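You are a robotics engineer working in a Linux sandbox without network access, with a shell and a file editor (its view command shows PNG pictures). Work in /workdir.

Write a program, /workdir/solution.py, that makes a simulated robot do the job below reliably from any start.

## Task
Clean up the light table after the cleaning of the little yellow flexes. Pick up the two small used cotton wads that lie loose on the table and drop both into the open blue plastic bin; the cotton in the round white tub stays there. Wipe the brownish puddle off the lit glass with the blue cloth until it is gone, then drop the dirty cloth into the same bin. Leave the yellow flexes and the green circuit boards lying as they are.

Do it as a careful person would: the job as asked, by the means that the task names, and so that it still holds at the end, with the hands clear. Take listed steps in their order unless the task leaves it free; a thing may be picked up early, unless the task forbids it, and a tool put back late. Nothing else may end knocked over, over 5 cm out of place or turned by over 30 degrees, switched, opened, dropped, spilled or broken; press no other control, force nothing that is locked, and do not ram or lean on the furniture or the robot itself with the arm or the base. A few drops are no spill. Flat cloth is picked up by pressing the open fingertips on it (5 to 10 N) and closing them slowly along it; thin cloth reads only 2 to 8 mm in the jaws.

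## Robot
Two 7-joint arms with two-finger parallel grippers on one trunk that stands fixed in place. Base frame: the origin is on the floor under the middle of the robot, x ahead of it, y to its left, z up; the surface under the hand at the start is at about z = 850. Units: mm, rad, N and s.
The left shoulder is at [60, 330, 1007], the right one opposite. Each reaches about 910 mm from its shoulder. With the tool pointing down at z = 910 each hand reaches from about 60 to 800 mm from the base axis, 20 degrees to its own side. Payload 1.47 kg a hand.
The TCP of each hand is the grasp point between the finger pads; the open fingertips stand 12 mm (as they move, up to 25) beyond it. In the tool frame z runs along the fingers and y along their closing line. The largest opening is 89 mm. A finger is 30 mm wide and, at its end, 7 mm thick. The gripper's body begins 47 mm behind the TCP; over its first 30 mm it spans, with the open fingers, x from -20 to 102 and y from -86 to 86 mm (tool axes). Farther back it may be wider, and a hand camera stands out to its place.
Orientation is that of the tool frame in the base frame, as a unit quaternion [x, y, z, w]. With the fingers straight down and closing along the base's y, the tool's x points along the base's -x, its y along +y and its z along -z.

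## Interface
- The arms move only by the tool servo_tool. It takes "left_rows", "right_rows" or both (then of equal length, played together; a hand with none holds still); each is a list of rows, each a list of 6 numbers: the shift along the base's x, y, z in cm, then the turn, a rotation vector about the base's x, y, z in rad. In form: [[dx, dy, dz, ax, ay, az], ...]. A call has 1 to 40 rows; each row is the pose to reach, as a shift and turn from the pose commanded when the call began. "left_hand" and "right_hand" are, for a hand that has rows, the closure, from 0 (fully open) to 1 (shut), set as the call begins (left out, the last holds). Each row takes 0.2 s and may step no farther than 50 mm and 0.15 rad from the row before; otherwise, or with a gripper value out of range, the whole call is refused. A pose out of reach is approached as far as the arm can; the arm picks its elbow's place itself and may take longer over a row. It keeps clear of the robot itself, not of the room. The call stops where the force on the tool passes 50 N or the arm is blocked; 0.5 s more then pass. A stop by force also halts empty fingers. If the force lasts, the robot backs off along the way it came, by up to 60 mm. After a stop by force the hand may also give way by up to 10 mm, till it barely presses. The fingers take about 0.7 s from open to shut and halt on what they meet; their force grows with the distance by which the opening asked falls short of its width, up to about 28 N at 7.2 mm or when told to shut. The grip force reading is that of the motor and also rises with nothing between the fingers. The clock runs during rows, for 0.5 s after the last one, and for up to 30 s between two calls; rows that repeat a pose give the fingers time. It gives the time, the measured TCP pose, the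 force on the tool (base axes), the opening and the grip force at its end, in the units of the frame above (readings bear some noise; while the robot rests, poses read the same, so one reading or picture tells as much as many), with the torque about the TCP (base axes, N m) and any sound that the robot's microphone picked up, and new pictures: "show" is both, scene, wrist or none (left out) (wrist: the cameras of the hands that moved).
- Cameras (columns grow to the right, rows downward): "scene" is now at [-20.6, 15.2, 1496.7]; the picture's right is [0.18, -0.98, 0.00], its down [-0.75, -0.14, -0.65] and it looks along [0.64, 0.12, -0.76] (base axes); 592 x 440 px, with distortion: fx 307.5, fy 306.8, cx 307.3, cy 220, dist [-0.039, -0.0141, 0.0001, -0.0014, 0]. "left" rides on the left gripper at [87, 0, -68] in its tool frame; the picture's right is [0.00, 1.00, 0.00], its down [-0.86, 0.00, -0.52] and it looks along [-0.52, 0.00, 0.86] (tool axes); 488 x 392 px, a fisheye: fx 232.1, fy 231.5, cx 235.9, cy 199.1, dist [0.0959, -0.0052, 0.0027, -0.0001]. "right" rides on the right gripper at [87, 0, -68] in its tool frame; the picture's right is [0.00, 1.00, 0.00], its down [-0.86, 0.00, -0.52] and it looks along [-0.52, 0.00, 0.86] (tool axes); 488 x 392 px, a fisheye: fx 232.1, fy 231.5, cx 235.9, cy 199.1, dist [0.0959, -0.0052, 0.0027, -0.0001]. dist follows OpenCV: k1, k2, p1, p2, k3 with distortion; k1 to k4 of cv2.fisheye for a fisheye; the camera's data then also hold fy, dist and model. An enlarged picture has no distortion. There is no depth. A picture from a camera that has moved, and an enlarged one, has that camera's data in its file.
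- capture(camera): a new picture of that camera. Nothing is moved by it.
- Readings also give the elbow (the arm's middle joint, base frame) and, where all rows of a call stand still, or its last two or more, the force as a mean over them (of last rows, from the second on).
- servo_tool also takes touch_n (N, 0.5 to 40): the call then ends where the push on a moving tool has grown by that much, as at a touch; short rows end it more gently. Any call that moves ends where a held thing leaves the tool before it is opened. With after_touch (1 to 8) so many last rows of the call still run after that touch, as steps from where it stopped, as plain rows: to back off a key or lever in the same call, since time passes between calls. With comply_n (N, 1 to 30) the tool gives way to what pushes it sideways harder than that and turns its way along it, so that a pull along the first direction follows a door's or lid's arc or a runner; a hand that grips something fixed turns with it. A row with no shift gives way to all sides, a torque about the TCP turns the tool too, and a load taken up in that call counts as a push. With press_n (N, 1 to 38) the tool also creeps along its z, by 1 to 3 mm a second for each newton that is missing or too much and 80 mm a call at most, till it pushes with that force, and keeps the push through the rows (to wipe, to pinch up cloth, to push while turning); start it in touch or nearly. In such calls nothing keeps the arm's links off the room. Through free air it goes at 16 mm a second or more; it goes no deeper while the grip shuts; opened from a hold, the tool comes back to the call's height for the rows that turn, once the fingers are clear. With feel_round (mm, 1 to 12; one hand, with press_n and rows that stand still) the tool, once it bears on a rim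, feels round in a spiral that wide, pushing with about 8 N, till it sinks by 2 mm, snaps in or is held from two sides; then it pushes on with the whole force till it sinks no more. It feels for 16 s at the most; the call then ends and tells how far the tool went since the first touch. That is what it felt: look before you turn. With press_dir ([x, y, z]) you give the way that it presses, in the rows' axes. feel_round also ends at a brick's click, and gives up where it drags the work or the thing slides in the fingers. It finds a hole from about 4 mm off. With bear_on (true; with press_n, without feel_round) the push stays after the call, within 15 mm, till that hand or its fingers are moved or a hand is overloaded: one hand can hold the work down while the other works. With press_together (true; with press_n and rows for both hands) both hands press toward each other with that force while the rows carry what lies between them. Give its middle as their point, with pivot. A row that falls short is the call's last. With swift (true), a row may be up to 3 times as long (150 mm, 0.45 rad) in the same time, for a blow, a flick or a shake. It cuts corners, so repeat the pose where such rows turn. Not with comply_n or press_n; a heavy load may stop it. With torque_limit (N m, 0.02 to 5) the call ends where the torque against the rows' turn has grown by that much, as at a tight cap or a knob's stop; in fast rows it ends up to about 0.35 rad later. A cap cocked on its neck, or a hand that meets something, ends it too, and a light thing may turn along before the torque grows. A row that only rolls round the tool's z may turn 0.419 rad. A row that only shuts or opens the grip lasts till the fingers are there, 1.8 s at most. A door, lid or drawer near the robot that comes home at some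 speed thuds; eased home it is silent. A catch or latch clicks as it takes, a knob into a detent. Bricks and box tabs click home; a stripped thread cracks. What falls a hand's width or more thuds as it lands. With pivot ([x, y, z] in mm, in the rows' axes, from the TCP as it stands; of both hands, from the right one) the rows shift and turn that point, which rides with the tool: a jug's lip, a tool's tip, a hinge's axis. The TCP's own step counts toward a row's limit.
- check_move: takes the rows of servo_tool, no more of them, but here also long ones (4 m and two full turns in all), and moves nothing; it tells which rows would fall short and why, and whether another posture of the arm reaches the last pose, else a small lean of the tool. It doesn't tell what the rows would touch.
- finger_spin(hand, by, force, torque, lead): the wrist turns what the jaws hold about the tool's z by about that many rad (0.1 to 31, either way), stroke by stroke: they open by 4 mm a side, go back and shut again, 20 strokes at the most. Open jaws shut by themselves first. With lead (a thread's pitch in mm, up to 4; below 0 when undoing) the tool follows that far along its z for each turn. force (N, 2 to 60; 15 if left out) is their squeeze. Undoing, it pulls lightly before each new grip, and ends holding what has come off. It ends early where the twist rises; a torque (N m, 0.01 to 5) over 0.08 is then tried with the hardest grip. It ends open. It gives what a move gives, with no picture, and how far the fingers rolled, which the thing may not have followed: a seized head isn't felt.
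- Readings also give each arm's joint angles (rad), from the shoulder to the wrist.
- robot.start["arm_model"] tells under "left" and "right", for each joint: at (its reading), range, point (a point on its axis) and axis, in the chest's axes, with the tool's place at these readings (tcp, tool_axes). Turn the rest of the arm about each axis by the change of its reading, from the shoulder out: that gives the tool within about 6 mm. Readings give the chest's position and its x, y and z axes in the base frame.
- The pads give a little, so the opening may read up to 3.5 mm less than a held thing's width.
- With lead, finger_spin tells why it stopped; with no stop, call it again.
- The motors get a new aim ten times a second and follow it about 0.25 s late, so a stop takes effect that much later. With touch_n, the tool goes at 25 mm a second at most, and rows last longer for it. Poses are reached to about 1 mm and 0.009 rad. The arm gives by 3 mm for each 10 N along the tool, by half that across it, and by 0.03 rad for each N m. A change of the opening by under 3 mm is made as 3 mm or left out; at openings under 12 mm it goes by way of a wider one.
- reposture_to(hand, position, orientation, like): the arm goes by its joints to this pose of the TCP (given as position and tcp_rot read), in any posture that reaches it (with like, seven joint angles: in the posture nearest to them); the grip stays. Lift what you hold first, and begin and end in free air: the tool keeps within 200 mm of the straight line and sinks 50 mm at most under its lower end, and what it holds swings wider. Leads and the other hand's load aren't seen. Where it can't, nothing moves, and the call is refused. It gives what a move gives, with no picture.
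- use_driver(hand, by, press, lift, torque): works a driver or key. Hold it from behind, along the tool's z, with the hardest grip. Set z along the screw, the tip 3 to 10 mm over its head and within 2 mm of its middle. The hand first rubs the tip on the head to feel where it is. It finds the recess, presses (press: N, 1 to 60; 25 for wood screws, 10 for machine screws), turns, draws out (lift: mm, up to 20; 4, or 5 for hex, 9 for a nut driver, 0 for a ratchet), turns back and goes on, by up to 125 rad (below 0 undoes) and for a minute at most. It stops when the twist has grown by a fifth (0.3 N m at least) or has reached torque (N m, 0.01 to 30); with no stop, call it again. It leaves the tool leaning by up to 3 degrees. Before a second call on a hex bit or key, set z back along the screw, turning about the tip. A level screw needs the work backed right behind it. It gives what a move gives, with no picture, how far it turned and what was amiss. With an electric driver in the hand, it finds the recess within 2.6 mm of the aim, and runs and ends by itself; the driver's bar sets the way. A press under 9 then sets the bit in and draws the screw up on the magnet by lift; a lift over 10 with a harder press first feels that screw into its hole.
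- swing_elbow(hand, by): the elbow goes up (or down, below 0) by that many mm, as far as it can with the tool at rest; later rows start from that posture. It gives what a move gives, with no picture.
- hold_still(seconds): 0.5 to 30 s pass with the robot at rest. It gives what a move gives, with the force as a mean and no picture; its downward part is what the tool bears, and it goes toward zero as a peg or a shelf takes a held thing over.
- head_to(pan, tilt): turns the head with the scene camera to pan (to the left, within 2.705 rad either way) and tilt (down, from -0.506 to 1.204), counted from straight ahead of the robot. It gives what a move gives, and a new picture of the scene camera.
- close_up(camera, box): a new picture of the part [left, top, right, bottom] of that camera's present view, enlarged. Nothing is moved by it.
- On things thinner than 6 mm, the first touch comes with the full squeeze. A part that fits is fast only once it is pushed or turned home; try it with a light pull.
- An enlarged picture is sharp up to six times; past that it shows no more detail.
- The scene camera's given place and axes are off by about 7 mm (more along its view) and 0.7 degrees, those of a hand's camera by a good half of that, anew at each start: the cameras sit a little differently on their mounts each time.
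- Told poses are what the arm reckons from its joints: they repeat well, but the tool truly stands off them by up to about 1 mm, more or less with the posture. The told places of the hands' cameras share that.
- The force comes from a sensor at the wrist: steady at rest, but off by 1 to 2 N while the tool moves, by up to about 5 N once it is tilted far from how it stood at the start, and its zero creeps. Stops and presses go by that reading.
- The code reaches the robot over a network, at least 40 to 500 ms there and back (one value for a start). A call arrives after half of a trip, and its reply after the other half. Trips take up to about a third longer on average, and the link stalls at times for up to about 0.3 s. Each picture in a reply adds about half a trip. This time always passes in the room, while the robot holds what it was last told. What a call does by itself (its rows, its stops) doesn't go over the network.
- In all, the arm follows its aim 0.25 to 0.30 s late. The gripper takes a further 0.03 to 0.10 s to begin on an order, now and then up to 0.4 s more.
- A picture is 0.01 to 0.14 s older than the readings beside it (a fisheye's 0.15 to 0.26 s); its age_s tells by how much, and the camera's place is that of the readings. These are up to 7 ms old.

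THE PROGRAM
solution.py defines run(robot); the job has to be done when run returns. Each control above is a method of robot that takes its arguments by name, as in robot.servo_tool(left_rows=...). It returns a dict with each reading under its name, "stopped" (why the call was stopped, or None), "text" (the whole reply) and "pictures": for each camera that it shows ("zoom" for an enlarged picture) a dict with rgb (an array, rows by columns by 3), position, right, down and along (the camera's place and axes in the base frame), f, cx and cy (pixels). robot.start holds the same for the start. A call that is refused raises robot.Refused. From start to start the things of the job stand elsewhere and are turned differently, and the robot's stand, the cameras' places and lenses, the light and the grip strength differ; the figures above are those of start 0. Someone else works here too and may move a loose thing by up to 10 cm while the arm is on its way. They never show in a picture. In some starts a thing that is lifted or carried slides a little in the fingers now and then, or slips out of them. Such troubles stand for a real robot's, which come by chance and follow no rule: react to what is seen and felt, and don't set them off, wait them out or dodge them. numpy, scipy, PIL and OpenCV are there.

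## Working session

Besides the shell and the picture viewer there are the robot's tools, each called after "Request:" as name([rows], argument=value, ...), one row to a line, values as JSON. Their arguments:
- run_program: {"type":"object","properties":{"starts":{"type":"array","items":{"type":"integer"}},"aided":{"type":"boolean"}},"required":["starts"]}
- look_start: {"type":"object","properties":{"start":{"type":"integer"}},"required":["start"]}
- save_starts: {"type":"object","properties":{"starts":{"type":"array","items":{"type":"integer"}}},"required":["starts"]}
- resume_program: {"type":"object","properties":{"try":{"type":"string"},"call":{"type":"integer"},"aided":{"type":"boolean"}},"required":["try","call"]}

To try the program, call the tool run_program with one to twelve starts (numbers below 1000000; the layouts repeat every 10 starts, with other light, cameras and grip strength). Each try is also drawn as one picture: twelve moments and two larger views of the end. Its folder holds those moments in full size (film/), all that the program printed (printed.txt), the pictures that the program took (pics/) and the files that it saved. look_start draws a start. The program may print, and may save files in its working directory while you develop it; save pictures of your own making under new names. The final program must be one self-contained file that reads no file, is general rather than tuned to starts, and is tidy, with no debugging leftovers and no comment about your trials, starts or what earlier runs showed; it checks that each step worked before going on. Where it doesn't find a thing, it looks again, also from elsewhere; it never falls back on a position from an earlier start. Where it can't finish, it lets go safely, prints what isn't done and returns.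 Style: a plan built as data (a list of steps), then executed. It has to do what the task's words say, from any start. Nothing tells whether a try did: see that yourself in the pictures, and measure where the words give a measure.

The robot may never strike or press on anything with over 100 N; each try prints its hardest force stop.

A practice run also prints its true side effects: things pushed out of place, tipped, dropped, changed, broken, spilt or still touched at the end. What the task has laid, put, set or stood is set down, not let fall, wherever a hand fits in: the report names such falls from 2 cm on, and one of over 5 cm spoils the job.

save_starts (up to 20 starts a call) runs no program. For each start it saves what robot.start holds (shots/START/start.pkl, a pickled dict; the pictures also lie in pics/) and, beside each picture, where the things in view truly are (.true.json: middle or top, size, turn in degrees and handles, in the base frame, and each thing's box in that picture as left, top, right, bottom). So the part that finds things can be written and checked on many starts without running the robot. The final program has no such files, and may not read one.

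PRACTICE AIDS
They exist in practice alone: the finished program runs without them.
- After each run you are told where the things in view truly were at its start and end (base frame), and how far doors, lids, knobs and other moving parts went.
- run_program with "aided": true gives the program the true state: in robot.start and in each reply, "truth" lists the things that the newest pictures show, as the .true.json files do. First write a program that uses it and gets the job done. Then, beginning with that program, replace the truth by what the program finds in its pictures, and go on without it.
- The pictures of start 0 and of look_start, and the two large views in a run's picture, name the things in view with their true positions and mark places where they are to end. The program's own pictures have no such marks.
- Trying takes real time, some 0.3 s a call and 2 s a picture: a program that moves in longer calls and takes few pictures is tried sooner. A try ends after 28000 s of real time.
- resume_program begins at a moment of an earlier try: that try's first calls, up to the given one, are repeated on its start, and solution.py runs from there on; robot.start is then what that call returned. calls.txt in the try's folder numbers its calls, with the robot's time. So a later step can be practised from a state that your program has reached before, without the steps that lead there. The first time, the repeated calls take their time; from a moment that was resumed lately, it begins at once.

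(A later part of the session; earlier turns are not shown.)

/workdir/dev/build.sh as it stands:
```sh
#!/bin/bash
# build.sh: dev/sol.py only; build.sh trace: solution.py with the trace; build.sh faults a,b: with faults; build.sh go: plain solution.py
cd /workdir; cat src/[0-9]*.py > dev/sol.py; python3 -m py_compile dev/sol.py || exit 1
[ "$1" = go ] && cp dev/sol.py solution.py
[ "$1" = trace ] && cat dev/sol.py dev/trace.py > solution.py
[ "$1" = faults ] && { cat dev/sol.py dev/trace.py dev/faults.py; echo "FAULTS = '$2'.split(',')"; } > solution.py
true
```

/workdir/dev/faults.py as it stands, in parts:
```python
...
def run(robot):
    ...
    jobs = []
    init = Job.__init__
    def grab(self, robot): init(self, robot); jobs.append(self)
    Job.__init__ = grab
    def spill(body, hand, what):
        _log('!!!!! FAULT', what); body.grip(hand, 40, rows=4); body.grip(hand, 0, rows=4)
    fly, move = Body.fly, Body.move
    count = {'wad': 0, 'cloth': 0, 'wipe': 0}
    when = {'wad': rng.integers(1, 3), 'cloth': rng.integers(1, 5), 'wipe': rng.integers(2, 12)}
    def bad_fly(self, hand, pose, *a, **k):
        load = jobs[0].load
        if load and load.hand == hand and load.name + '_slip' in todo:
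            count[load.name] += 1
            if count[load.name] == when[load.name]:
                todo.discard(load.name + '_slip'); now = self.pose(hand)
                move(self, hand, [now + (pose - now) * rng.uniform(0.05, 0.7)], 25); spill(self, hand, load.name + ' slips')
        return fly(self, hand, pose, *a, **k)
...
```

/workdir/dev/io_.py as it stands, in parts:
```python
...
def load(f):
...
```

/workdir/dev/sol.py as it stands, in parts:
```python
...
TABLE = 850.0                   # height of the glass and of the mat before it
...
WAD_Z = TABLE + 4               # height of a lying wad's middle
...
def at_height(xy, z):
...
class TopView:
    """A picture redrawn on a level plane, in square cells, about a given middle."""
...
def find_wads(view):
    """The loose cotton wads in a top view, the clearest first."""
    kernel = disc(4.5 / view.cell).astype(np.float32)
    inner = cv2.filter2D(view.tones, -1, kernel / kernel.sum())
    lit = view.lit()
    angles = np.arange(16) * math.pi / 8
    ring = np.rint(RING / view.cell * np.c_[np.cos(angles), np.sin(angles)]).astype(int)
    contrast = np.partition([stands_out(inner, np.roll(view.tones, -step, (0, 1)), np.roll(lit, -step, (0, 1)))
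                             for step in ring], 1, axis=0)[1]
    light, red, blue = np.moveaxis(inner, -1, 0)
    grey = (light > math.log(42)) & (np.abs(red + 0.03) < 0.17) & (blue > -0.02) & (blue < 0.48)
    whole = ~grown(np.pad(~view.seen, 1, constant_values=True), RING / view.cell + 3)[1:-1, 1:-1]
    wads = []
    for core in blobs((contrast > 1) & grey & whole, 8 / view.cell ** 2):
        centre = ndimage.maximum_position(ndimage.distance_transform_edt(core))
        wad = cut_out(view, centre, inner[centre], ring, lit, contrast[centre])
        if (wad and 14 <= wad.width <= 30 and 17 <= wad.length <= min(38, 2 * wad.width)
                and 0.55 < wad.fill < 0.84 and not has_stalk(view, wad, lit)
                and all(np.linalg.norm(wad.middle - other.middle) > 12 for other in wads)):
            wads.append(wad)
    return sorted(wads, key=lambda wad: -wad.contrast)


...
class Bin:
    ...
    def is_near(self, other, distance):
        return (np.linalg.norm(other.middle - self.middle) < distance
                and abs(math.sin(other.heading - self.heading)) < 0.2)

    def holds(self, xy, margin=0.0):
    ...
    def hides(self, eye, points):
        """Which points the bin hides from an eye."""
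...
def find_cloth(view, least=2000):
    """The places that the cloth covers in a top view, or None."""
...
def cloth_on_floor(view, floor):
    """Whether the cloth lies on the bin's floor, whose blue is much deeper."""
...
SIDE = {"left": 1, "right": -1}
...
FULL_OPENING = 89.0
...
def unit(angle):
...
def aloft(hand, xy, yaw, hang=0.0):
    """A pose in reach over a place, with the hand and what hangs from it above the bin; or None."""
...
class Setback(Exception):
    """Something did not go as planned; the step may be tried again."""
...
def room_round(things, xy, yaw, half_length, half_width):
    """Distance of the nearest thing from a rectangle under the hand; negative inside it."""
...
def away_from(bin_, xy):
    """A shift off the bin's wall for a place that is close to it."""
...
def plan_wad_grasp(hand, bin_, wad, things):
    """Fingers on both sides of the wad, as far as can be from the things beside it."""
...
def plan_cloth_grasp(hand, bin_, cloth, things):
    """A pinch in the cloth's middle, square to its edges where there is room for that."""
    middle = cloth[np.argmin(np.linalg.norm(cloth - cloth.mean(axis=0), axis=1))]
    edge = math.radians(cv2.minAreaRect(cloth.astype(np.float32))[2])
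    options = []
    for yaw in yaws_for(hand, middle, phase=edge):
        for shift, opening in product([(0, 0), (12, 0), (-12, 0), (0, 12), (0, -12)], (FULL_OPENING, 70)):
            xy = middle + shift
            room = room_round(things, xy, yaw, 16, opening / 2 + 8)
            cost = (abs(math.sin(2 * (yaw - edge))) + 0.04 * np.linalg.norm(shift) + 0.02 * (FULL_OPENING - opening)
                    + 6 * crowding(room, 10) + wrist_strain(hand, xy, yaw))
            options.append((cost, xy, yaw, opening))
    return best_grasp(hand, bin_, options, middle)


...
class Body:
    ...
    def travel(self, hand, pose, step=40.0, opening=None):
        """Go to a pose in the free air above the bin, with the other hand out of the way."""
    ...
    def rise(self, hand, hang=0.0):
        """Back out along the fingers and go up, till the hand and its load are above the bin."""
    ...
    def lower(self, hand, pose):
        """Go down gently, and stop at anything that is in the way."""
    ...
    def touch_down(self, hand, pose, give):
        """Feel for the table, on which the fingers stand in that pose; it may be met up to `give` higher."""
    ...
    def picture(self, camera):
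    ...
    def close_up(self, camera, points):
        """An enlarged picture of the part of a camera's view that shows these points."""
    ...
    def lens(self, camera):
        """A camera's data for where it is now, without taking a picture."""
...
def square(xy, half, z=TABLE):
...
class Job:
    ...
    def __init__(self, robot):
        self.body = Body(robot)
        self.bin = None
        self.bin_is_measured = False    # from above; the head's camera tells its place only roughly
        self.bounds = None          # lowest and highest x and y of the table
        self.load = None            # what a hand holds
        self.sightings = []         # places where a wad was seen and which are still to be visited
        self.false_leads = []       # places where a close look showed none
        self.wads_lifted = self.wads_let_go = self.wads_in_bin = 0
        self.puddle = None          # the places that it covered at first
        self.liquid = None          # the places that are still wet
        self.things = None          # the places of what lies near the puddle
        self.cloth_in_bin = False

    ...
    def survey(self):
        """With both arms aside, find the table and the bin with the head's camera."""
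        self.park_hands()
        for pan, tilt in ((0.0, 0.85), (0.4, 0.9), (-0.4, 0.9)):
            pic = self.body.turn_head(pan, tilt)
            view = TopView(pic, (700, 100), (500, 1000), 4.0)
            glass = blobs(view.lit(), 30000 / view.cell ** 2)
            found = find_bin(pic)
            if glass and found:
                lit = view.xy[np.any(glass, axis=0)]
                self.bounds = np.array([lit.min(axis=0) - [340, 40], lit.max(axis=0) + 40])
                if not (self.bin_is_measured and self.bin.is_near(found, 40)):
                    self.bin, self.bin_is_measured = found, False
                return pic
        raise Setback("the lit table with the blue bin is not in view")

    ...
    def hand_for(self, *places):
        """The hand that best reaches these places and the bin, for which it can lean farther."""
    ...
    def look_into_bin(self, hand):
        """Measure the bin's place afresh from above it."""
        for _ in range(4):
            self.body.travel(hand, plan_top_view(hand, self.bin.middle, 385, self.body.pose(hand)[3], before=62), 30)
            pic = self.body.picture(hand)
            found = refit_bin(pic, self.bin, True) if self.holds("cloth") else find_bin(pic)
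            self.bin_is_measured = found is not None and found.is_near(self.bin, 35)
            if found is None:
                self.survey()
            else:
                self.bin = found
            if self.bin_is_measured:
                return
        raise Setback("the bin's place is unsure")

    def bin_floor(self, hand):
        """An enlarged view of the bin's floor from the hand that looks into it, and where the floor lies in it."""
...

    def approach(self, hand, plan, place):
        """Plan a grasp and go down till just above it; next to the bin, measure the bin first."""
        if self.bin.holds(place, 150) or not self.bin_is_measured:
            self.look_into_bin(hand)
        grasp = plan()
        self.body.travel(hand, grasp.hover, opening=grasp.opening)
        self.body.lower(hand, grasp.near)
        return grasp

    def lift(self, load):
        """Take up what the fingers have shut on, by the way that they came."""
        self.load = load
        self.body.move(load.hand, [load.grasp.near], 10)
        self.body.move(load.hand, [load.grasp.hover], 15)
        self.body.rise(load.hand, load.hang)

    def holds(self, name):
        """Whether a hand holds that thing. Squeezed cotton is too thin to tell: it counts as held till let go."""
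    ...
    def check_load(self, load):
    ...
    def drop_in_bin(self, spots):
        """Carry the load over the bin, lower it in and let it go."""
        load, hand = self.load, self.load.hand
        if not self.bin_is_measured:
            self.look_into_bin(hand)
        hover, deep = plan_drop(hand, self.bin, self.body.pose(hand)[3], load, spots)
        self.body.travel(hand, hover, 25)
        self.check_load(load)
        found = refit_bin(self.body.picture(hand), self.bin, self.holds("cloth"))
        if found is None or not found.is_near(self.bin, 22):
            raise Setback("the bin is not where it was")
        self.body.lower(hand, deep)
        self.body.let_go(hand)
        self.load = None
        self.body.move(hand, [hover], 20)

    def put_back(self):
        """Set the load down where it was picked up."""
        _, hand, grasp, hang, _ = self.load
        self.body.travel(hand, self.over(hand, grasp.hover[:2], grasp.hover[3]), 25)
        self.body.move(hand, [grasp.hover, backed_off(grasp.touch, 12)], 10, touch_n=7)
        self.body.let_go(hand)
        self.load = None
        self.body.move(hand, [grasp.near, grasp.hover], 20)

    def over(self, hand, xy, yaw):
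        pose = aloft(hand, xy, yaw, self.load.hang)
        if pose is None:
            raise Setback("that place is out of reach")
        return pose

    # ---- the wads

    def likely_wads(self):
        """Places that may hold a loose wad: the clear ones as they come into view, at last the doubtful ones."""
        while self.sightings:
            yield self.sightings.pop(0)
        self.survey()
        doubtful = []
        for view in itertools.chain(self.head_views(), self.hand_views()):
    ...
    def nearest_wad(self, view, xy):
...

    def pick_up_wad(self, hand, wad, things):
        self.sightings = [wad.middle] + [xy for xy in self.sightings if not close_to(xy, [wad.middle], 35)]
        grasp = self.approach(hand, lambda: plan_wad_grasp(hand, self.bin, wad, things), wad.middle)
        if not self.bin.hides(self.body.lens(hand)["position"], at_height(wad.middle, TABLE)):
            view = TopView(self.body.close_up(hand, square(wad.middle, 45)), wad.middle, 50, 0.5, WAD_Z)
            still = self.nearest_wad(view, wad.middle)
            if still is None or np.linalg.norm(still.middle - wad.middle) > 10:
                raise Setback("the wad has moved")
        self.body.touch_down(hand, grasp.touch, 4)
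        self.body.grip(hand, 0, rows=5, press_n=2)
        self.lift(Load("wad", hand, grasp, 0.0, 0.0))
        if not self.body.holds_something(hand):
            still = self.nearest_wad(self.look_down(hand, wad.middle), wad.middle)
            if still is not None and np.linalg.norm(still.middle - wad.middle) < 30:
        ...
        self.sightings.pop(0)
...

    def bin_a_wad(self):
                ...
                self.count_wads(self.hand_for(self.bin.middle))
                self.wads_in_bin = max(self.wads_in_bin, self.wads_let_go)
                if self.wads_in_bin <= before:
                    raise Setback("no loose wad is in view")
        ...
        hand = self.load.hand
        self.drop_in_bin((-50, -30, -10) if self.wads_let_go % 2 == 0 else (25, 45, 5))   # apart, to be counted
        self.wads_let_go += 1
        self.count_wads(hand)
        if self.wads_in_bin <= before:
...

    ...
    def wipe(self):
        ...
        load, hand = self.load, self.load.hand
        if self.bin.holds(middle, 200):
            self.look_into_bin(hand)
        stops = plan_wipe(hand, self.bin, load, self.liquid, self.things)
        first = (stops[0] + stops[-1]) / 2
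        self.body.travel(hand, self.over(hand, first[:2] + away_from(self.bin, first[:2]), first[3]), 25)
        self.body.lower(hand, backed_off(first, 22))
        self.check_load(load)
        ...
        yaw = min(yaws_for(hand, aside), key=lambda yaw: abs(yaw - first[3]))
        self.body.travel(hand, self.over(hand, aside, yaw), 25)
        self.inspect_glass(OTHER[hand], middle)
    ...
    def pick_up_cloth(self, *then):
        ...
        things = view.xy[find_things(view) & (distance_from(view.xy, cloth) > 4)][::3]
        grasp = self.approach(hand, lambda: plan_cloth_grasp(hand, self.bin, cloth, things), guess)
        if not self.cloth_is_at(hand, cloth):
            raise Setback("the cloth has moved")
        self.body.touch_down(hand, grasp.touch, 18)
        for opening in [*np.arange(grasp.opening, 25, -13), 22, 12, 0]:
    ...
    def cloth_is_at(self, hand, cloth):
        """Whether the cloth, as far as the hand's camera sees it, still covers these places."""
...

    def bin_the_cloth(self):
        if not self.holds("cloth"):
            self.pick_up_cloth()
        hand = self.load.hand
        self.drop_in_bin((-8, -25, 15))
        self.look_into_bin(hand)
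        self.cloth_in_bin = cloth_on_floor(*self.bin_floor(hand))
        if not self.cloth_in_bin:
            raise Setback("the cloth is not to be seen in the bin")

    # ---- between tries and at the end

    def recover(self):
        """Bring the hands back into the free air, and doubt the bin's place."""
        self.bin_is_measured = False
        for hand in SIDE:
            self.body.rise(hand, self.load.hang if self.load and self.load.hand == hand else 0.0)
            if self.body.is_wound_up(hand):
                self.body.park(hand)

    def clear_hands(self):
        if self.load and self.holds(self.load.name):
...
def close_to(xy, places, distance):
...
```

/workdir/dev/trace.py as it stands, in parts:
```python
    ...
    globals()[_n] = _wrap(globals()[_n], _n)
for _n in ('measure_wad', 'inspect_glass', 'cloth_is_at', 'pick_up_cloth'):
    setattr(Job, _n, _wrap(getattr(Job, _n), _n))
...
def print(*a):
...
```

View /workdir/view/a.png

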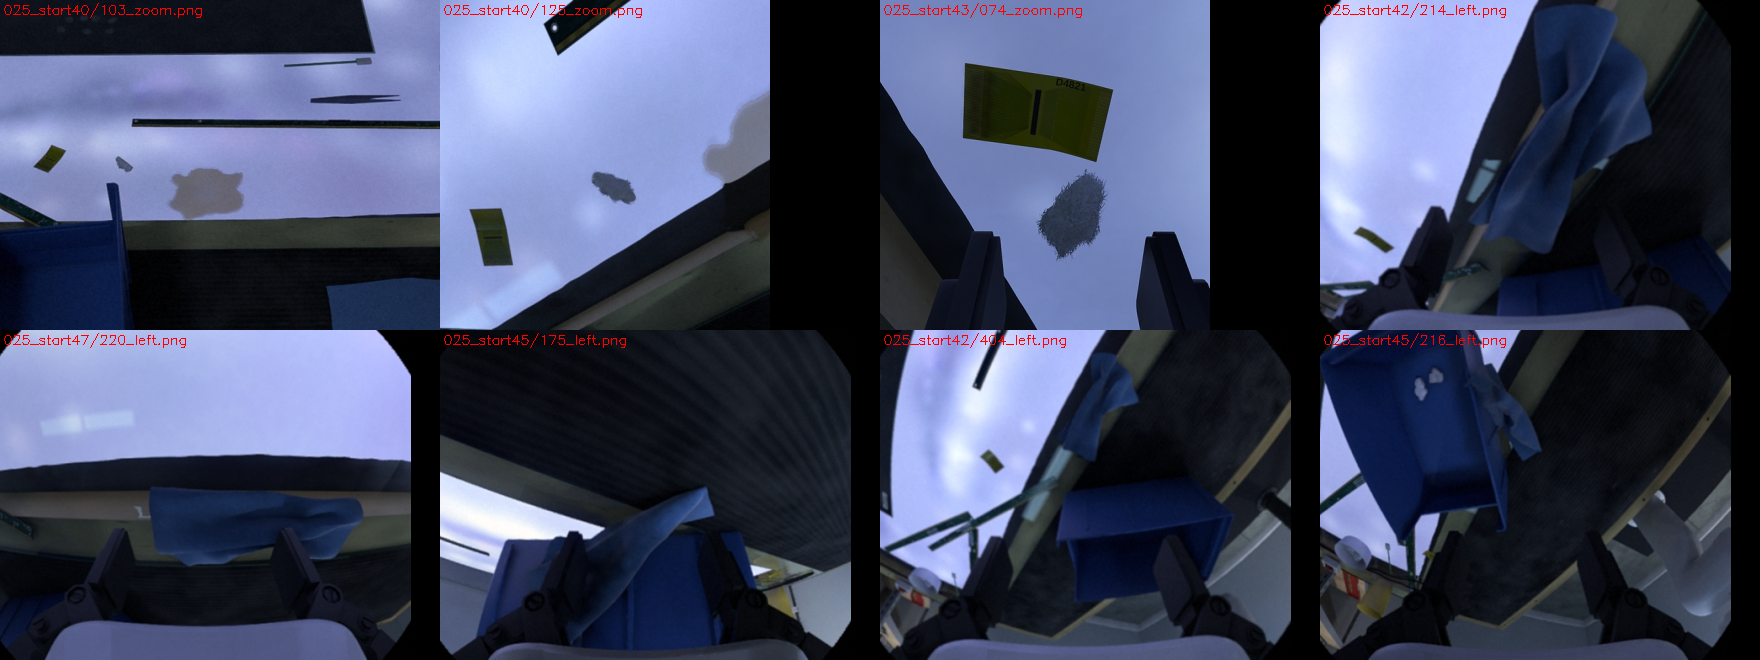

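```bash
cd /workdir; cat runs/0*/log.txt | grep -o "stopped in row.*" | sed -e 's/[0-9.]\+/N/g' | cut -c1-110 | sort | uniq -c; cat dev/t7.py; python3 - <<'E'
import re,glob,numpy as np
# near-view offsets of the wad: along / across
for run in sorted(glob.glob('runs/02[345]_*')):
    L=open(run+'/log.txt').read().split('\n'); m=None; out=[]
    for k,l in enumerate(L):
        g=re.search(r'measure_wad \[Wad\(\[ *([-\d.]+) +([-\d.]+)',l)
        if g: m=np.array([float(g[1]),float(g[2])])
        g=re.search(r'plan_wad_grasp \[\[[^,]*,[^,]*,[^,]*, ([-\d.]+)',l)
        if g:
            yaw=float(g[1])
            for l2 in L[k+1:k+8]:
                g=re.search(r'find_wads \[(Wad\(\[ *([-\d.]+) +([-\d.]+))?',l2)
                if g:
                    if g[1]: d=np.array([float(g[2]),float(g[3])])-m; out.append((round(d@[np.cos(yaw),np.sin(yaw)]),round(d@[-np.sin(yaw),np.cos(yaw)])))
                    else: out.append(None)
                    break
    print(run[5:],out[:5])
E
```

```text
    108 stopped in row N (left hand): the force on the tool changed by as much as was asked; the commanded pose now li
     58 stopped in row N (right hand): the force on the tool changed by as much as was asked; the commanded pose now l
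# all wad detections in the pictures of some runs, labelled by the truth in the logs
import sys; sys.path.insert(0,'/workdir/dev')
from io_ import *; from pic import *; import sol, math, re, pickle
from sol import *
from multiprocessing import Pool
def views(p):
    if p.get('model')=='fisheye':
        c=p['position'][:2]+p['along'][:2]*150
        yield TopView(p,c,260,1.0,WAD_Z)
    elif 'zoom' in p['file']:
        t=(WAD_Z-p['position'][2])/p['along'][2]
        if t<0: return
        c=(p['position']+t*p['along'])[:2]; half=t*p['rgb'].shape[1]/2/p['f']
        if p['position'][2]>1400: yield TopView(p,c,(220,270),1.0,WAD_Z)
        elif half<120: yield TopView(p,c,75,0.5,WAD_Z)
def job(a):
    f,places,b=a; p=load(f); out=[]
    for v in views(p):
        for w in find_wads(v):
            if b.holds(w.middle,5) or w.middle[0]<200: continue
            d=min(np.linalg.norm(w.middle-q) for q in places)
            crop=TopView(p,w.middle,40,0.8,WAD_Z).rgb
            out.append((d<(32 if p['position'][2]>1400 else 14),f,w,crop,'head' if p['position'][2]>1400 else 'zoom' if 'zoom' in f else 'fish'))
    return out
if __name__=='__main__':
    jobs=[]
    for run in sys.argv[1:]:
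        places=[np.array(eval(m)[:2]) for m in re.findall(r'TRUTH (?:used )?cotton wad (\[.*?\])',open(run+'/log.txt').read()) if eval(m)[2]<862]
        m=re.search(r'TRUTH parts bin (\[.*?\]) (\S+)',open(run+'/log.txt').read()); b=Bin(*eval(m[1])[:2],math.radians(float(m[2])-90))
        jobs+=[(f,places,b) for f in pic_of(run).values() if 'scene' not in f]
    R=sum(Pool(8).map(job,jobs),[])
    pickle.dump(R,open('/workdir/view/wads.pkl','wb'))
    for ok in (True,False):
        for kind in ('head','fish','zoom'):
            W=[r[2] for r in R if r[0]==ok and r[4]==kind]
            if W: print(ok,kind,len(W),*(f"{n} {np.percentile([getattr(w,n) for w in W],[0,10,50,90,100]).round(2)}" for n in ('contrast','width','length','fill')))
    ims=[];seen=[]
    for ok,f,w,crop,kind in sorted(R,key=lambda r:(r[0],-r[2].contrast)):
        key=(ok,f.split('/')[-3],kind,*np.round(w.middle/25))
        if key in seen or ok: continue
        seen.append(key); c=cv2.resize(crop,None,fx=1.3,fy=1.3)
        cv2.putText(c,f"{kind} {w.contrast:.1f} {w.width:.0f}x{w.length:.0f}",(1,10),0,0.38,(255,0,0),1); cv2.putText(c,f"{f.split('start')[1].split('/')[0]} {w.middle.round().astype(int)}",(1,125),0,0.38,(255,0,0),1); ims.append(c)
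    print(len(ims)); mont(ims[:66],11,'/workdir/view/a.png')
023_start21 [(-7, -1), (1, 0)]
023_start22 [(-7, 0), (1, 0)]
023_start23 [(-4, 0), (0, 0)]
023_start25 [(4, -1)]
023_start27 [(5, 0), (2, 1)]
023_start28 [(-5, 1), (1, 0)]
024_start101 [(-6, 1), (-3, 1)]
024_start103 [(-4, 0), (0, -1)]
024_start105 [(-3, 1)]
024_start106 [(-3, 1), (3, 0)]
024_start110 [(-2, 1), (-2, 1)]
024_start118 [(-5, 1), (1, 0)]
025_start40 [(-4, -1), (-6, -1)]
025_start41 [(-1, 0), (-3, 1), (-1, 0)]
025_start42 [(-1, 1), (2, 0), (1, 0)]
025_start43 [(-2, -1), (10, 0), (11, 0), (10, 0), (11, -1)]
025_start45 [(2, 0)]
025_start47 [(1, 0), (-2, -1), (1, 0)]
```

```bash
cd /workdir; cp -r src dev/src_v3; cat > /tmp/e.py <<'E'
import sys; sys.path.insert(0,'dev'); from ed import *
sub(WA,"14 <= wad.width <= 30 and 17 <= wad.length <= min(38, 2 * wad.width)","11 <= wad.width <= 30 and 17 <= wad.length <= min(38, 2.7 * wad.width)")
sub(BI,'''        return (np.linalg.norm(other.middle - self.middle) < distance
                and abs(math.sin(other.heading - self.heading)) < 0.2)
''','''        """Whether another place is that near, a turn counted at 100 mm from the middle."""
        return np.linalg.norm(other.middle - self.middle) + 100 * abs(math.sin(other.heading - self.heading)) < distance
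''')
sub(P,'''    """A pinch in the cloth's middle, square to its edges where there is room for that."""''','''    """A pinch in the cloth's middle, across its narrowest way where there is room for that."""''')
sub(P,'''        for shift, opening in product([(0, 0), (12, 0), (-12, 0), (0, 12), (0, -12)], (FULL_OPENING, 70)):
''','''        breadth = np.ptp(cloth @ unit(yaw + math.pi / 2))
        for shift, opening in product([(0, 0), (12, 0), (-12, 0), (0, 12), (0, -12)], (FULL_OPENING, 70, 45)):
''')
sub(P,"cost = (abs(math.sin(2 * (yaw - edge))) + 0.04 * np.linalg.norm(shift) + 0.02 * (FULL_OPENING - opening)","cost = (0.016 * breadth + 0.04 * np.linalg.norm(shift) + 0.03 * (FULL_OPENING - opening)")

sub(J,'''        self.bin_is_measured = False    # from above; the head's camera tells its place only roughly
        self.bounds = None          # lowest and highest x and y of the table
        self.load = None            # what a hand holds
        self.sightings = []         # places where a wad was seen and which are still to be visited
        self.false_leads = []       # places where a close look showed none
        self.wads_lifted = self.wads_let_go = self.wads_in_bin = 0
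        self.puddle = None          # the places that it covered at first
        self.liquid = None          # the places that are still wet
        self.things = None          # the places of what lies near the puddle
''','''        self.bin_from_head = None       # a rough place, but one that repeats while the bin stands still
        self.bin_is_measured = False    # from above, with a hand's camera
        self.bounds = None              # lowest and highest x and y of the table
        self.load = None                # what a hand holds
        self.aimed_at = []              # the places of the grasps so far
        self.sightings = []             # places where a wad was seen and which are still to be visited
        self.false_leads = []           # places where a close look showed none
        self.wads_lifted = self.wads_in_bin = 0
        self.puddle = None              # the places that it covered at first
        self.liquid = None              # the places that are still wet
        self.things = None              # the places of what lies near the puddle
''')
sub(J,'''                if not (self.bin_is_measured and self.bin.is_near(found, 40)):
                    self.bin, self.bin_is_measured = found, False
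                return pic
''','''                if not (self.bin_is_measured and self.bin_from_head.is_near(found, 12)):
                    self.bin, self.bin_from_head, self.bin_is_measured = found, found, False
                return pic
''')
sub(J,"found is not None and found.is_near(self.bin, 35)","found is not None and found.is_near(self.bin, 40)")
cut(J,"    def approach(","    def lift(",'''    def approach(self, hand, plan, place, is_there):
        """Plan a grasp, go down till just above it and see that the thing is still there.

        Next to the bin, the bin is measured first. Two agreeing looks from above outweigh the look from close by.
        """
        if self.bin.holds(place, 150) or not self.bin_is_measured:
            self.look_into_bin(hand)
        grasp = plan()
        self.body.travel(hand, grasp.hover, opening=grasp.opening)
        self.body.lower(hand, grasp.near)
        confirmed = close_to(place, self.aimed_at[-1:], 6)
        self.aimed_at.append(place)
        if not (confirmed or is_there()):
            raise Setback("what was to be picked up does not show between the fingers")
        return grasp

''')
sub(J,'''        if found is None or not found.is_near(self.bin, 22):
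''','''        if found is None or not found.is_near(self.bin, 24):
            self.bin_is_measured = False
''')
sub(J,'''        _, hand, grasp, hang, _ = self.load
        self.body.travel(hand, self.over(hand, grasp.hover[:2], grasp.hover[3]), 25)
''','''        hand, grasp = self.load.hand, self.load.grasp
        self.carry(self.load, grasp.hover[:2], grasp.hover[3])
''')
cut(J,"    def over(self","    # ---- the wads",'''    def carry(self, load, xy, yaw):
        pose = aloft(load.hand, xy, yaw, load.hang)
        if pose is None:
            raise Setback("that place is out of reach")
        self.body.travel(load.hand, pose, 25)

''')
cut(J,"    def pick_up_wad(","        self.body.touch_down(hand, grasp.touch, 4)",'''    def wad_is_at(self, hand, xy):
        """Whether the wad still lies before the fingers; the slanting view tells its distance only roughly."""
        if self.bin.hides(self.body.lens(hand)["position"], at_height(xy, TABLE)):
            return True
        wad = self.nearest_wad(TopView(self.body.close_up(hand, square(xy, 45)), xy, 50, 0.5, WAD_Z), xy)
        return wad is not None and room_round(wad.middle[None], xy, self.body.pose(hand)[3], 18, 6) < 0

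    def pick_up_wad(self, hand, wad, things):
        self.sightings = [wad.middle] + [xy for xy in self.sightings if not close_to(xy, [wad.middle], 35)]
        grasp = self.approach(hand, lambda: plan_wad_grasp(hand, self.bin, wad, things), wad.middle,
                              lambda: self.wad_is_at(hand, wad.middle))
''')
sub(J,'''                self.wads_in_bin = max(self.wads_in_bin, self.wads_let_go)
''','')
sub(J,'''self.wads_let_go % 2 == 0 else (25, 45, 5))   # apart, to be counted
        self.wads_let_go += 1
''','''self.wads_lifted % 2 else (25, 45, 5))   # apart, to be counted
''')
sub(J,'''        if self.bin.holds(middle, 200):
            self.look_into_bin(hand)
''','''        if not self.bin_is_measured:
            self.look_into_bin(hand)
''')
sub(J,"self.body.travel(hand, self.over(hand, first[:2] + away_from(self.bin, first[:2]), first[3]), 25)\n","self.carry(load, first[:2] + away_from(self.bin, first[:2]), first[3])\n        self.check_load(load)\n")
sub(J,"self.body.travel(hand, self.over(hand, aside, yaw), 25)","self.carry(load, aside, yaw)")
sub(J,'''        grasp = self.approach(hand, lambda: plan_cloth_grasp(hand, self.bin, cloth, things), guess)
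        if not self.cloth_is_at(hand, cloth):
            raise Setback("the cloth has moved")
''','''        grasp = self.approach(hand, lambda: plan_cloth_grasp(hand, self.bin, cloth, things), guess,
                              lambda: self.cloth_is_at(hand, cloth))
''')
cut(J,"    def bin_the_cloth","    # ---- between tries",'''    def bin_the_cloth(self):
        if not self.holds("cloth"):
            if self.look_for_cloth_in_bin(self.hand_for(self.bin.middle)):
                return
            self.pick_up_cloth()
        hand = self.load.hand
        self.drop_in_bin((-8, -25, 15))
        if not self.look_for_cloth_in_bin(hand):
            raise Setback("the cloth is not to be seen in the bin")

    def look_for_cloth_in_bin(self, hand):
        """Whether the cloth lies in the bin, with none of it over the rim."""
        self.look_into_bin(hand)
        around = TopView(self.body.picture(hand), self.bin.middle, 220, 1.5)
        around.seen &= ~self.bin.holds(around.xy, 25)
        self.cloth_in_bin = cloth_on_floor(*self.bin_floor(hand)) and find_cloth(around, 600) is None
        return self.cloth_in_bin

''')
cut(J,"    def recover(","    def clear_hands",'''    def recover(self):
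        """Bring the hands back into the free air, and see whether the bin still stands where it did."""
        for hand in SIDE:
            self.body.rise(hand, self.load.hang if self.load and self.load.hand == hand else 0.0)
        self.survey()

''')
E
python3 /tmp/e.py; dev/build.sh; time python3 dev/t7.py runs/025_start4[0237] runs/023_start2[258]
```

```text
True head 20 contrast [1.56 2.58 3.9  4.87 5.38] width [13.02 17.5  20.35 22.   22.  ] length [22.   22.94 25.   32.32 32.5 ] fill [0.68 0.69 0.71 0.74 0.75]
True fish 72 contrast [1.14 1.49 4.05 5.19 7.83] width [11.35 11.91 14.52 20.   24.  ] length [20.   22.   29.55 33.56 35.81] fill [0.66 0.68 0.74 0.78 0.8 ]
True zoom 25 contrast [1.01 1.08 5.75 5.98 6.1 ] width [17.12 19.09 21.71 22.44 23.81] length [20.   20.9  32.1  35.67 36.65] fill [0.67 0.68 0.69 0.75 0.75]
False fish 11 contrast [1.14 1.17 2.12 2.89 2.97] width [11.   11.29 12.66 13.97 16.  ] length [22.02 22.27 24.   34.   34.54] fill [0.63 0.63 0.8  0.82 0.83]
7
real	3m37.972s
user	6m27.962s
sys	0m26.481s
```

View /workdir/view/a.png

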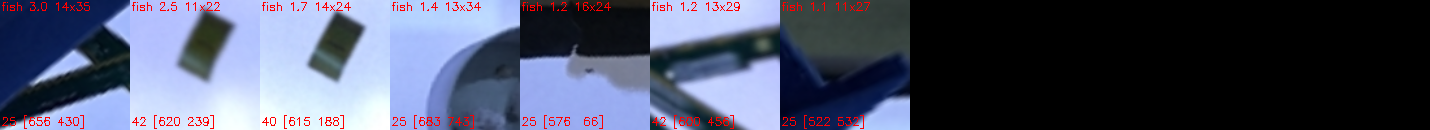

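```bash
cd /workdir; cat > dev/t19.py <<'E'
import sys; sys.path.insert(0,'dev')
from io_ import *
import sol
from sol import *
co=sol.cut_out
def loud(*a):
    w=co(*a); print('  cut',None if w is None else (w.middle.round(),round(w.contrast,1),round(w.width,1),round(w.length,1),round(w.fill,2))); return w
sol.cut_out=loud
p=load(sys.argv[1]); v=TopView(p,(float(sys.argv[2]),float(sys.argv[3])),75,0.5,WAD_Z); print(len(find_wads(v)))
E
python3 dev/t19.py runs/025_start40/pics/125_zoom.png 594.6 100.8
sed -e "s/if 'scene' not in f\]/if 'zoom' in f and json.load(open(f[:-4]+'.json'))['position'][2]<1150]/" -e 's/Pool(8)/Pool(2)/' -e 's/print(len(ims)); mont/print(len(ims)); ims and mont/' dev/t7.py > dev/t7z.py; time OMP_NUM_THREADS=1 python3 dev/t7z.py runs/025_* runs/023_* runs/018_* runs/012_*
```

```text
  cut (array([588., 101.]), 5.2, np.float64(13.6), np.float64(30.6), np.float64(0.74))
  cut None
  cut None
  cut None
1
True zoom 72 contrast [1.01 1.08 3.26 6.01 7.08] width [14.96 18.81 20.36 22.5  23.81] length [17.96 21.08 28.36 34.75 36.65] fill [0.64 0.68 0.71 0.74 0.76]
0
real	0m16.817s
user	0m22.691s
sys	0m1.240s
```

```bash
cd /workdir; sed -i "s/'cloth': rng.integers(1, 5)/'cloth': rng.integers(1, 4)/" dev/faults.py; sed -i "s/('measure_wad', 'inspect_glass', 'cloth_is_at', 'pick_up_cloth')/('measure_wad', 'inspect_glass', 'cloth_is_at', 'wad_is_at', 'pick_up_cloth')/" dev/trace.py; dev/build.sh faults wad_slip,cloth_slip
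```

```text
(no output)
```

Request:
run_program(starts=[40,42,43,47,48], aided=true)

```text
start 40: the program ran to its end; ended at 476 s after 239 calls; force stops 0; side effects: none; picture: runs/026_start40/film.png
truly, at the start (base frame, mm): used cotton wad middle [530.0, -161.0, 853.0]; parts bin middle [331.0, 148.0, 912.0], turned 96.0 degrees; cotton wad middle [608.0, 160.0, 854.0]; microfibre cloth middle [343.0, -202.0, 851.0], its own corners [[266.0, -128.0, 851.0], [270.0, -275.0, 851.0], [417.0, -275.0, 851.0], [413.0, -128.0, 851.0]], 100% lying open; driver flex middle [597.0, 203.0, 850.0], turned -28.0 degrees
truly, at the end (base frame, mm): used cotton wad middle [283.0, 142.0, 857.0]; parts bin middle [331.0, 148.0, 912.0], turned 96.0 degrees; cotton wad middle [294.0, 149.0, 862.0]; microfibre cloth middle [320.0, 147.0, 868.0], its own corners [[241.0, 139.0, 855.0], [316.0, 144.0, 857.0], [374.0, 132.0, 856.0], [362.0, 197.0, 855.0]], 37% lying open; driver flex middle [499.0, 564.0, 850.0], turned -18.0 degrees; middle of the flex middle [512.0, 560.0, 850.0], turned to 0.0 degrees (shut 0.0, open 80.0); curled end of the flex middle [539.0, -375.0, 856.0], turned to 1.3 degrees (shut 0.0, open 80.0); curled end of the flex middle [525.0, 556.0, 852.0], turned to 1.3 degrees (shut 0.0, open 80.0); middle of the flex middle [540.0, -362.0, 854.0], turned to 0.0 degrees (shut 0.0, open 80.0); driver flex middle [541.0, -349.0, 854.0], turned -94.0 degrees; clear flex box middle [555.0, -360.0, 864.0], turned -90.0 degrees; curled end of the flex middle [573.0, -373.0, 856.0], turned to 1.3 degrees (shut 0.0, open 80.0); middle of the flex middle [572.0, -360.0, 854.0], turned to 0.0 degrees (shut 0.0, open 80.0); driver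 flex middle [571.0, -347.0, 854.0], turned -87.0 degrees
truly, parts that move: middle of the flex turns from 0 (shut) to 80 (open) degrees: 0 at the start, 0 to 0 on the way, 0 at the end; curled end of the flex turns from 0 (shut) to 80 (open) degrees: 1.3 at the start, 1.3 to 1.3 on the way, 1.3 at the end; middle of the flex turns from 0 (shut) to 80 (open) degrees: 0 at the start, 0 to 0 on the way, 0 at the end; curled end of the flex turns from 0 (shut) to 80 (open) degrees: 1.3 at the start, 1.3 to 1.3 on the way, 1.3 at the end; curled end of the flex turns from 0 (shut) to 80 (open) degrees: 1.3 at the start, 1.3 to 1.3 on the way, 1.3 at the end; curled end of the flex turns from 0 (shut) to 80 (open) degrees: 1.3 at the start, 1.3 to 1.3 on the way, 1.3 at the end; middle of the flex turns from 0 (shut) to 80 (open) degrees: 0 at the start, 0 to 0 on the way, 0 at the end; curled end of the flex turns from 0 (shut) to 80 (open) degrees: 1.3 at the start, 1.3 to 1.3 on the way, 1.3 at the end
Done: the bin is found.
Done: the first cotton wad is in the bin.
Setback: the wad is not to be seen in the bin.
Done: the second cotton wad is in the bin.
Setback: the cloth is not in the fingers.
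Setback: some of the puddle is left.
Done: the puddle is wiped off the glass.
Done: the cloth is in the bin.
Done: the hands are clear.

start 42: the program ran to its end; ended at 447 s after 215 calls; force stops 0; side effects: none; picture: runs/026_start42/film.png
truly, at the start (base frame, mm): used cotton wad middle [530.0, -111.0, 853.0]; parts bin middle [341.0, 223.0, 912.0], turned 129.0 degrees; cotton wad middle [608.0, 210.0, 854.0]; microfibre cloth middle [343.0, -152.0, 851.0], its own corners [[266.0, -78.0, 851.0], [270.0, -225.0, 851.0], [417.0, -225.0, 851.0], [413.0, -78.0, 851.0]], 100% lying open; curled end of the flex middle [539.0, -325.0, 856.0], turned to 1.3 degrees (shut 0.0, open 80.0); driver flex middle [541.0, -299.0, 854.0], turned -94.0 degrees; clear flex box middle [555.0, -310.0, 864.0], turned -90.0 degrees; curled end of the flex middle [573.0, -323.0, 856.0], turned to 1.3 degrees (shut 0.0, open 80.0); middle of the flex middle [572.0, -310.0, 854.0], turned to 0.0 degrees (shut 0.0, open 80.0); driver flex middle [571.0, -297.0, 854.0], turned -87.0 degrees
truly, at the end (base frame, mm): used cotton wad middle [312.0, 226.0, 857.0]; parts bin middle [341.0, 223.0, 912.0], turned 129.0 degrees; cotton wad middle [348.0, 226.0, 858.0]; microfibre cloth middle [341.0, 219.0, 866.0], its own corners [[393.0, 272.0, 856.0], [287.0, 208.0, 855.0], [320.0, 156.0, 855.0], [386.0, 233.0, 859.0]], 32% lying open; driver flex middle [499.0, 614.0, 850.0], turned -18.0 degrees; curled end of the flex middle [539.0, -325.0, 856.0], turned to 1.3 degrees (shut 0.0, open 80.0); middle of the flex middle [512.0, 610.0, 850.0], turned to 0.0 degrees (shut 0.0, open 80.0); curled end of the flex middle [524.0, 606.0, 852.0], turned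 to 1.3 degrees (shut 0.0, open 80.0); middle of the flex middle [540.0, -312.0, 854.0], turned to 0.0 degrees (shut 0.0, open 80.0); driver flex middle [541.0, -299.0, 854.0], turned -94.0 degrees; clear flex box middle [555.0, -310.0, 864.0], turned -90.0 degrees
truly, parts that move: curled end of the flex turns from 0 (shut) to 80 (open) degrees: 1.3 at the start, 1.3 to 1.3 on the way, 1.3 at the end; curled end of the flex turns from 0 (shut) to 80 (open) degrees: 1.3 at the start, 1.3 to 1.3 on the way, 1.3 at the end; middle of the flex turns from 0 (shut) to 80 (open) degrees: 0 at the start, 0 to 0 on the way, 0 at the end; middle of the flex turns from 0 (shut) to 80 (open) degrees: 0 at the start, 0 to 0 on the way, 0 at the end; curled end of the flex turns from 0 (shut) to 80 (open) degrees: 1.3 at the start, 1.3 to 1.3 on the way, 1.3 at the end; middle of the flex turns from 0 (shut) to 80 (open) degrees: 0 at the start, 0 to 0 on the way, 0 at the end; curled end of the flex turns from 0 (shut) to 80 (open) degrees: 1.3 at the start, 1.3 to 1.3 on the way, 1.3 at the end; tweezer leg turns from 0 (shut) to 4 (open) degrees: -0 at the start, -0 to -0 on the way, -0 at the end
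Done: the bin is found.
Setback: the wad is not to be seen in the bin.
Done: the first cotton wad is in the bin.
Done: the second cotton wad is in the bin.
Done: the puddle is wiped off the glass.
Done: the cloth is in the bin.
Done: the hands are clear.

start 43: the program ran to its end; ended at 583 s after 295 calls; force stops 0; side effects: cloth was laid on the spill, not wiped over it; picture: runs/026_start43/film.png
truly, at the start (base frame, mm): used cotton wad middle [530.0, -111.0, 853.0]; parts bin middle [380.0, 60.0, 912.0], turned 11.0 degrees; cotton wad middle [608.0, 210.0, 854.0]; microfibre cloth middle [343.0, -152.0, 851.0], its own corners [[266.0, -78.0, 851.0], [270.0, -225.0, 851.0], [417.0, -225.0, 851.0], [413.0, -78.0, 851.0]], 100% lying open; driver flex middle [541.0, -299.0, 854.0], turned -94.0 degrees; middle of the flex middle [540.0, -312.0, 854.0], turned to 0.0 degrees (shut 0.0, open 80.0); clear flex box middle [555.0, -310.0, 864.0], turned -90.0 degrees; curled end of the flex middle [539.0, -325.0, 856.0], turned to 1.3 degrees (shut 0.0, open 80.0); driver flex middle [571.0, -297.0, 854.0], turned -87.0 degrees; middle of the flex middle [572.0, -310.0, 854.0], turned to 0.0 degrees (shut 0.0, open 80.0); curled end of the flex middle [573.0, -323.0, 856.0], turned to 1.3 degrees (shut 0.0, open 80.0); driver flex middle [597.0, 253.0, 850.0], turned -28.0 degrees
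truly, at the end (base frame, mm): used cotton wad middle [364.0, 76.0, 857.0]; parts bin middle [380.0, 60.0, 912.0], turned 11.0 degrees; cotton wad middle [385.0, 38.0, 858.0]; microfibre cloth middle [472.0, -27.0, 946.0], its own corners [[445.0, -41.0, 919.0], [446.0, -49.0, 911.0], [490.0, -17.0, 877.0], [456.0, -22.0, 942.0]], 26% lying open; driver flex middle [499.0, 614.0, 850.0], turned -18.0 degrees; curled end of the flex middle [539.0, -325.0, 856.0], turned to 1.3 degrees (shut 0.0, open 80.0); middle of the flex middle [512.0, 610.0, 850.0], turned to 0.0 degrees (shut 0.0, open 80.0); curled end of the flex middle [525.0, 606.0, 852.0], turned to 1.3 degrees (shut 0.0, open 80.0); middle of the flex middle [540.0, -312.0, 854.0], turned to 0.0 degrees (shut 0.0, open 80.0); driver flex middle [541.0, -299.0, 854.0], turned -94.0 degrees; clear flex box middle [555.0, -310.0, 864.0], turned -90.0 degrees
truly, parts that move: middle of the flex turns from 0 (shut) to 80 (open) degrees: 0 at the start, 0 to 0 on the way, 0 at the end; curled end of the flex turns from 0 (shut) to 80 (open) degrees: 1.3 at the start, 1.3 to 1.3 on the way, 1.3 at the end; middle of the flex turns from 0 (shut) to 80 (open) degrees: 0 at the start, 0 to 0 on the way, 0 at the end; curled end of the flex turns from 0 (shut) to 80 (open) degrees: 1.3 at the start, 1.3 to 1.3 on the way, 1.3 at the end; middle of the flex turns from 0 (shut) to 80 (open) degrees: 0 at the start, 0 to 0 on the way, 0 at the end; curled end of the flex turns from 0 (shut) to 80 (open) degrees: 1.3 at the start, 1.3 to 1.3 on the way, 1.3 at the end; middle of the flex turns from 0 (shut) to 80 (open) degrees: 0 at the start, 0 to 0 on the way, 0 at the end; curled end of the flex turns from 0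 (shut) to 80 (open) degrees: 1.3 at the start, 1.3 to 1.3 on the way, 1.3 at the end
Done: the bin is found.
Setback: the wad is not to be seen in the bin.
Done: the first cotton wad is in the bin.
Done: the second cotton wad is in the bin.
Setback: the cloth is not in the fingers.
Setback: the cloth is not where it was seen.
Setback: the cloth is not where it was seen.
Setback: the cloth is not where it was seen.
Setback: the cloth is not where it was seen.
Setback: the cloth is not where it was seen.
Setback: the cloth is not where it was seen.
NOT done: the puddle is wiped off the glass.
Setback: the cloth is not where it was seen.
Setback: the cloth is not where it was seen.
Setback: the cloth is not where it was seen.
Setback: the cloth is not where it was seen.
Setback: the cloth is not where it was seen.
Setback: the cloth is not where it was seen.
NOT done: the cloth is in the bin.
Done: the hands are clear.

start 47: the program ran to its end; ended at 448 s after 218 calls; force stops 0; side effects: none; picture: runs/026_start47/film.png
truly, at the start (base frame, mm): used cotton wad middle [530.0, -161.0, 853.0]; parts bin middle [311.0, 216.0, 912.0], turned 22.0 degrees; cotton wad middle [608.0, 160.0, 854.0]; microfibre cloth middle [343.0, -202.0, 851.0], its own corners [[266.0, -128.0, 851.0], [270.0, -275.0, 851.0], [417.0, -275.0, 851.0], [413.0, -128.0, 851.0]], 100% lying open; curled end of the flex middle [539.0, -375.0, 856.0], turned to 1.3 degrees (shut 0.0, open 80.0); middle of the flex middle [540.0, -362.0, 854.0], turned to 0.0 degrees (shut 0.0, open 80.0); clear flex box middle [555.0, -360.0, 864.0], turned -90.0 degrees; driver flex middle [597.0, 204.0, 850.0], turned -28.0 degrees; driver flex middle [571.0, -347.0, 854.0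], turned -87.0 degrees; middle of the flex middle [572.0, -360.0, 854.0], turned to 0.0 degrees (shut 0.0, open 80.0); curled end of the flex middle [573.0, -373.0, 856.0], turned to 1.3 degrees (shut 0.0, open 80.0); middle of the flex middle [608.0, 197.0, 850.0], turned to 0.0 degrees (shut 0.0, open 80.0); curled end of the flex middle [620.0, 191.0, 852.0], turned to 1.3 degrees (shut 0.0, open 80.0)
truly, at the end (base frame, mm): used cotton wad middle [301.0, 300.0, 859.0]; parts bin middle [311.0, 216.0, 912.0], turned 22.0 degrees; cotton wad middle [277.0, 278.0, 858.0]; microfibre cloth middle [312.0, 224.0, 867.0], its own corners [[340.0, 151.0, 855.0], [347.0, 198.0, 855.0], [315.0, 299.0, 858.0], [272.0, 264.0, 857.0]], 34% lying open; driver flex middle [499.0, 564.0, 850.0], turned -18.0 degrees; middle of the flex middle [512.0, 560.0, 850.0], turned to 0.0 degrees (shut 0.0, open 80.0); curled end of the flex middle [539.0, -375.0, 856.0], turned to 1.3 degrees (shut 0.0, open 80.0); curled end of the flex middle [524.0, 556.0, 852.0], turned to 1.3 degrees (shut 0.0, open 80.0); middle of the flex middle [540.0, -362.0, 854.0], turned to 0.0 degrees (shut 0.0, open 80.0); driver flex middle [541.0, -349.0, 854.0], turned -94.0 degrees; clear flex box middle [555.0, -360.0, 864.0], turned -90.0 degrees; curled end of the flex middle [573.0, -373.0, 856.0], turned to 1.3 degrees (shut 0.0, open 80.0); middle of the flex middle [572.0, -360.0, 854.0], turned to 0.0 degrees (shut 0.0, open 80.0); driver flex middle [571.0, -347.0, 854.0], turned -87.0 degrees
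truly, parts that move: curled end of the flex turns from 0 (shut) to 80 (open) degrees: 1.3 at the start, 1.3 to 1.3 on the way, 1.3 at the end; middle of the flex turns from 0 (shut) to 80 (open) degrees: 0 at the start, 0 to 0 on the way, 0 at the end; middle of the flex turns from 0 (shut) to 80 (open) degrees: 0 at the start, 0 to 0 on the way, 0 at the end; curled end of the flex turns from 0 (shut) to 80 (open) degrees: 1.3 at the start, 1.3 to 1.3 on the way, 1.3 at the end; middle of the flex turns from 0 (shut) to 80 (open) degrees: 0 at the start, 0 to 0 on the way, 0 at the end; curled end of the flex turns from 0 (shut) to 80 (open) degrees: 1.3 at the start, 1.3 to 1.3 on the way, 1.3 at the end; middle of the flex turns from 0 (shut) to 80 (open) degrees: 0 at the start, 0 to 0 on the way, 0 at the end; curled end of the flex turns from 0 (shut) to 80 (open) degrees: 1.3 at the start, 1.3 to 1.3 on the way, 1.3 at the end
Done: the bin is found.
Done: the first cotton wad is in the bin.
Setback: the wad is not to be seen in the bin.
Done: the second cotton wad is in the bin.
Setback: the cloth is not in the fingers.
Setback: some of the puddle is left.
Done: the puddle is wiped off the glass.
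Done: the cloth is in the bin.
Done: the hands are clear.

start 48: the program ran to its end; ended at 416 s after 202 calls; force stops 0; side effects: none; picture: runs/026_start48/film.png
truly, at the start (base frame, mm): used cotton wad middle [530.0, -211.0, 853.0]; parts bin middle [262.0, 62.0, 912.0], turned 8.0 degrees; cotton wad middle [608.0, 110.0, 854.0]; microfibre cloth middle [343.0, -252.0, 851.0], its own corners [[266.0, -178.0, 851.0], [270.0, -325.0, 851.0], [417.0, -325.0, 851.0], [413.0, -178.0, 851.0]], 100% lying open
truly, at the end (base frame, mm): used cotton wad middle [256.0, 78.0, 859.0]; parts bin middle [262.0, 62.0, 912.0], turned 8.0 degrees; cotton wad middle [267.0, 24.0, 858.0]; microfibre cloth middle [258.0, 73.0, 868.0], its own corners [[254.0, -4.0, 857.0], [295.0, 61.0, 855.0], [291.0, 103.0, 857.0], [218.0, 131.0, 855.0]], 34% lying open; driver flex middle [499.0, 514.0, 850.0], turned -18.0 degrees; middle of the flex middle [512.0, 510.0, 850.0], turned to 0.0 degrees (shut 0.0, open 80.0); curled end of the flex middle [524.0, 506.0, 852.0], turned to 1.3 degrees (shut 0.0, open 80.0); curled end of the flex middle [539.0, -425.0, 856.0], turned to 1.3 degrees (shut 0.0, open 80.0); middle of the flex middle [540.0, -412.0, 854.0], turned to 0.0 degrees (shut 0.0, open 80.0); driver flex middle [541.0, -399.0, 854.0], turned -94.0 degrees; clear flex box middle [555.0, -410.0, 864.0], turned -90.0 degrees; curled end of the flex middle [573.0, -423.0, 856.0], turned to 1.3 degrees (shut 0.0, open 80.0); middle of the flex middle [572.0, -410.0, 854.0], turned to 0.0 degrees (shut 0.0, open 80.0); driver flex middle [571.0, -397.0, 854.0], turned -87.0 degrees; notched circuit board middle [564.0, 522.0, 851.0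], turned -79.0 degrees
truly, parts that move: middle of the flex turns from 0 (shut) to 80 (open) degrees: 0 at the start, 0 to 0 on the way, 0 at the end; curled end of the flex turns from 0 (shut) to 80 (open) degrees: 1.3 at the start, 1.3 to 1.3 on the way, 1.3 at the end; middle of the flex turns from 0 (shut) to 80 (open) degrees: 0 at the start, 0 to 0 on the way, 0 at the end; curled end of the flex turns from 0 (shut) to 80 (open) degrees: 1.3 at the start, 1.3 to 1.3 on the way, 1.3 at the end; curled end of the flex turns from 0 (shut) to 80 (open) degrees: 1.3 at the start, 1.3 to 1.3 on the way, 1.3 at the end; middle of the flex turns from 0 (shut) to 80 (open) degrees: 0 at the start, 0 to 0 on the way, 0 at the end; curled end of the flex turns from 0 (shut) to 80 (open) degrees: 1.3 at the start, 1.3 to 1.3 on the way, 1.3 at the end; middle of the flex turns from 0 (shut) to 80 (open) degrees: 0 at the start, 0 to 0 on the way, 0 at the end
Done: the bin is found.
Setback: the wad is not to be seen in the bin.
Done: the first cotton wad is in the bin.
Done: the second cotton wad is in the bin.
Setback: the cloth is not in the fingers.
Done: the puddle is wiped off the glass.
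Done: the cloth is in the bin.
Done: the hands are clear.
```

```bash
cd /workdir; cat > /tmp/e.py <<'E'
import sys; sys.path.insert(0,'dev'); from ed import *
sub(J,"self.drop_in_bin((-50, -30, -10) if self.wads_lifted % 2 else (25, 45, 5))   # apart, to be counted","self.drop_in_bin((25, 45, 5) if before else (-50, -30, -10))    # apart, so that they can be counted")
E
python3 /tmp/e.py; dev/build.sh faults wipe_slip,wad_moved,bin_moved
```

```text
(no output)
```

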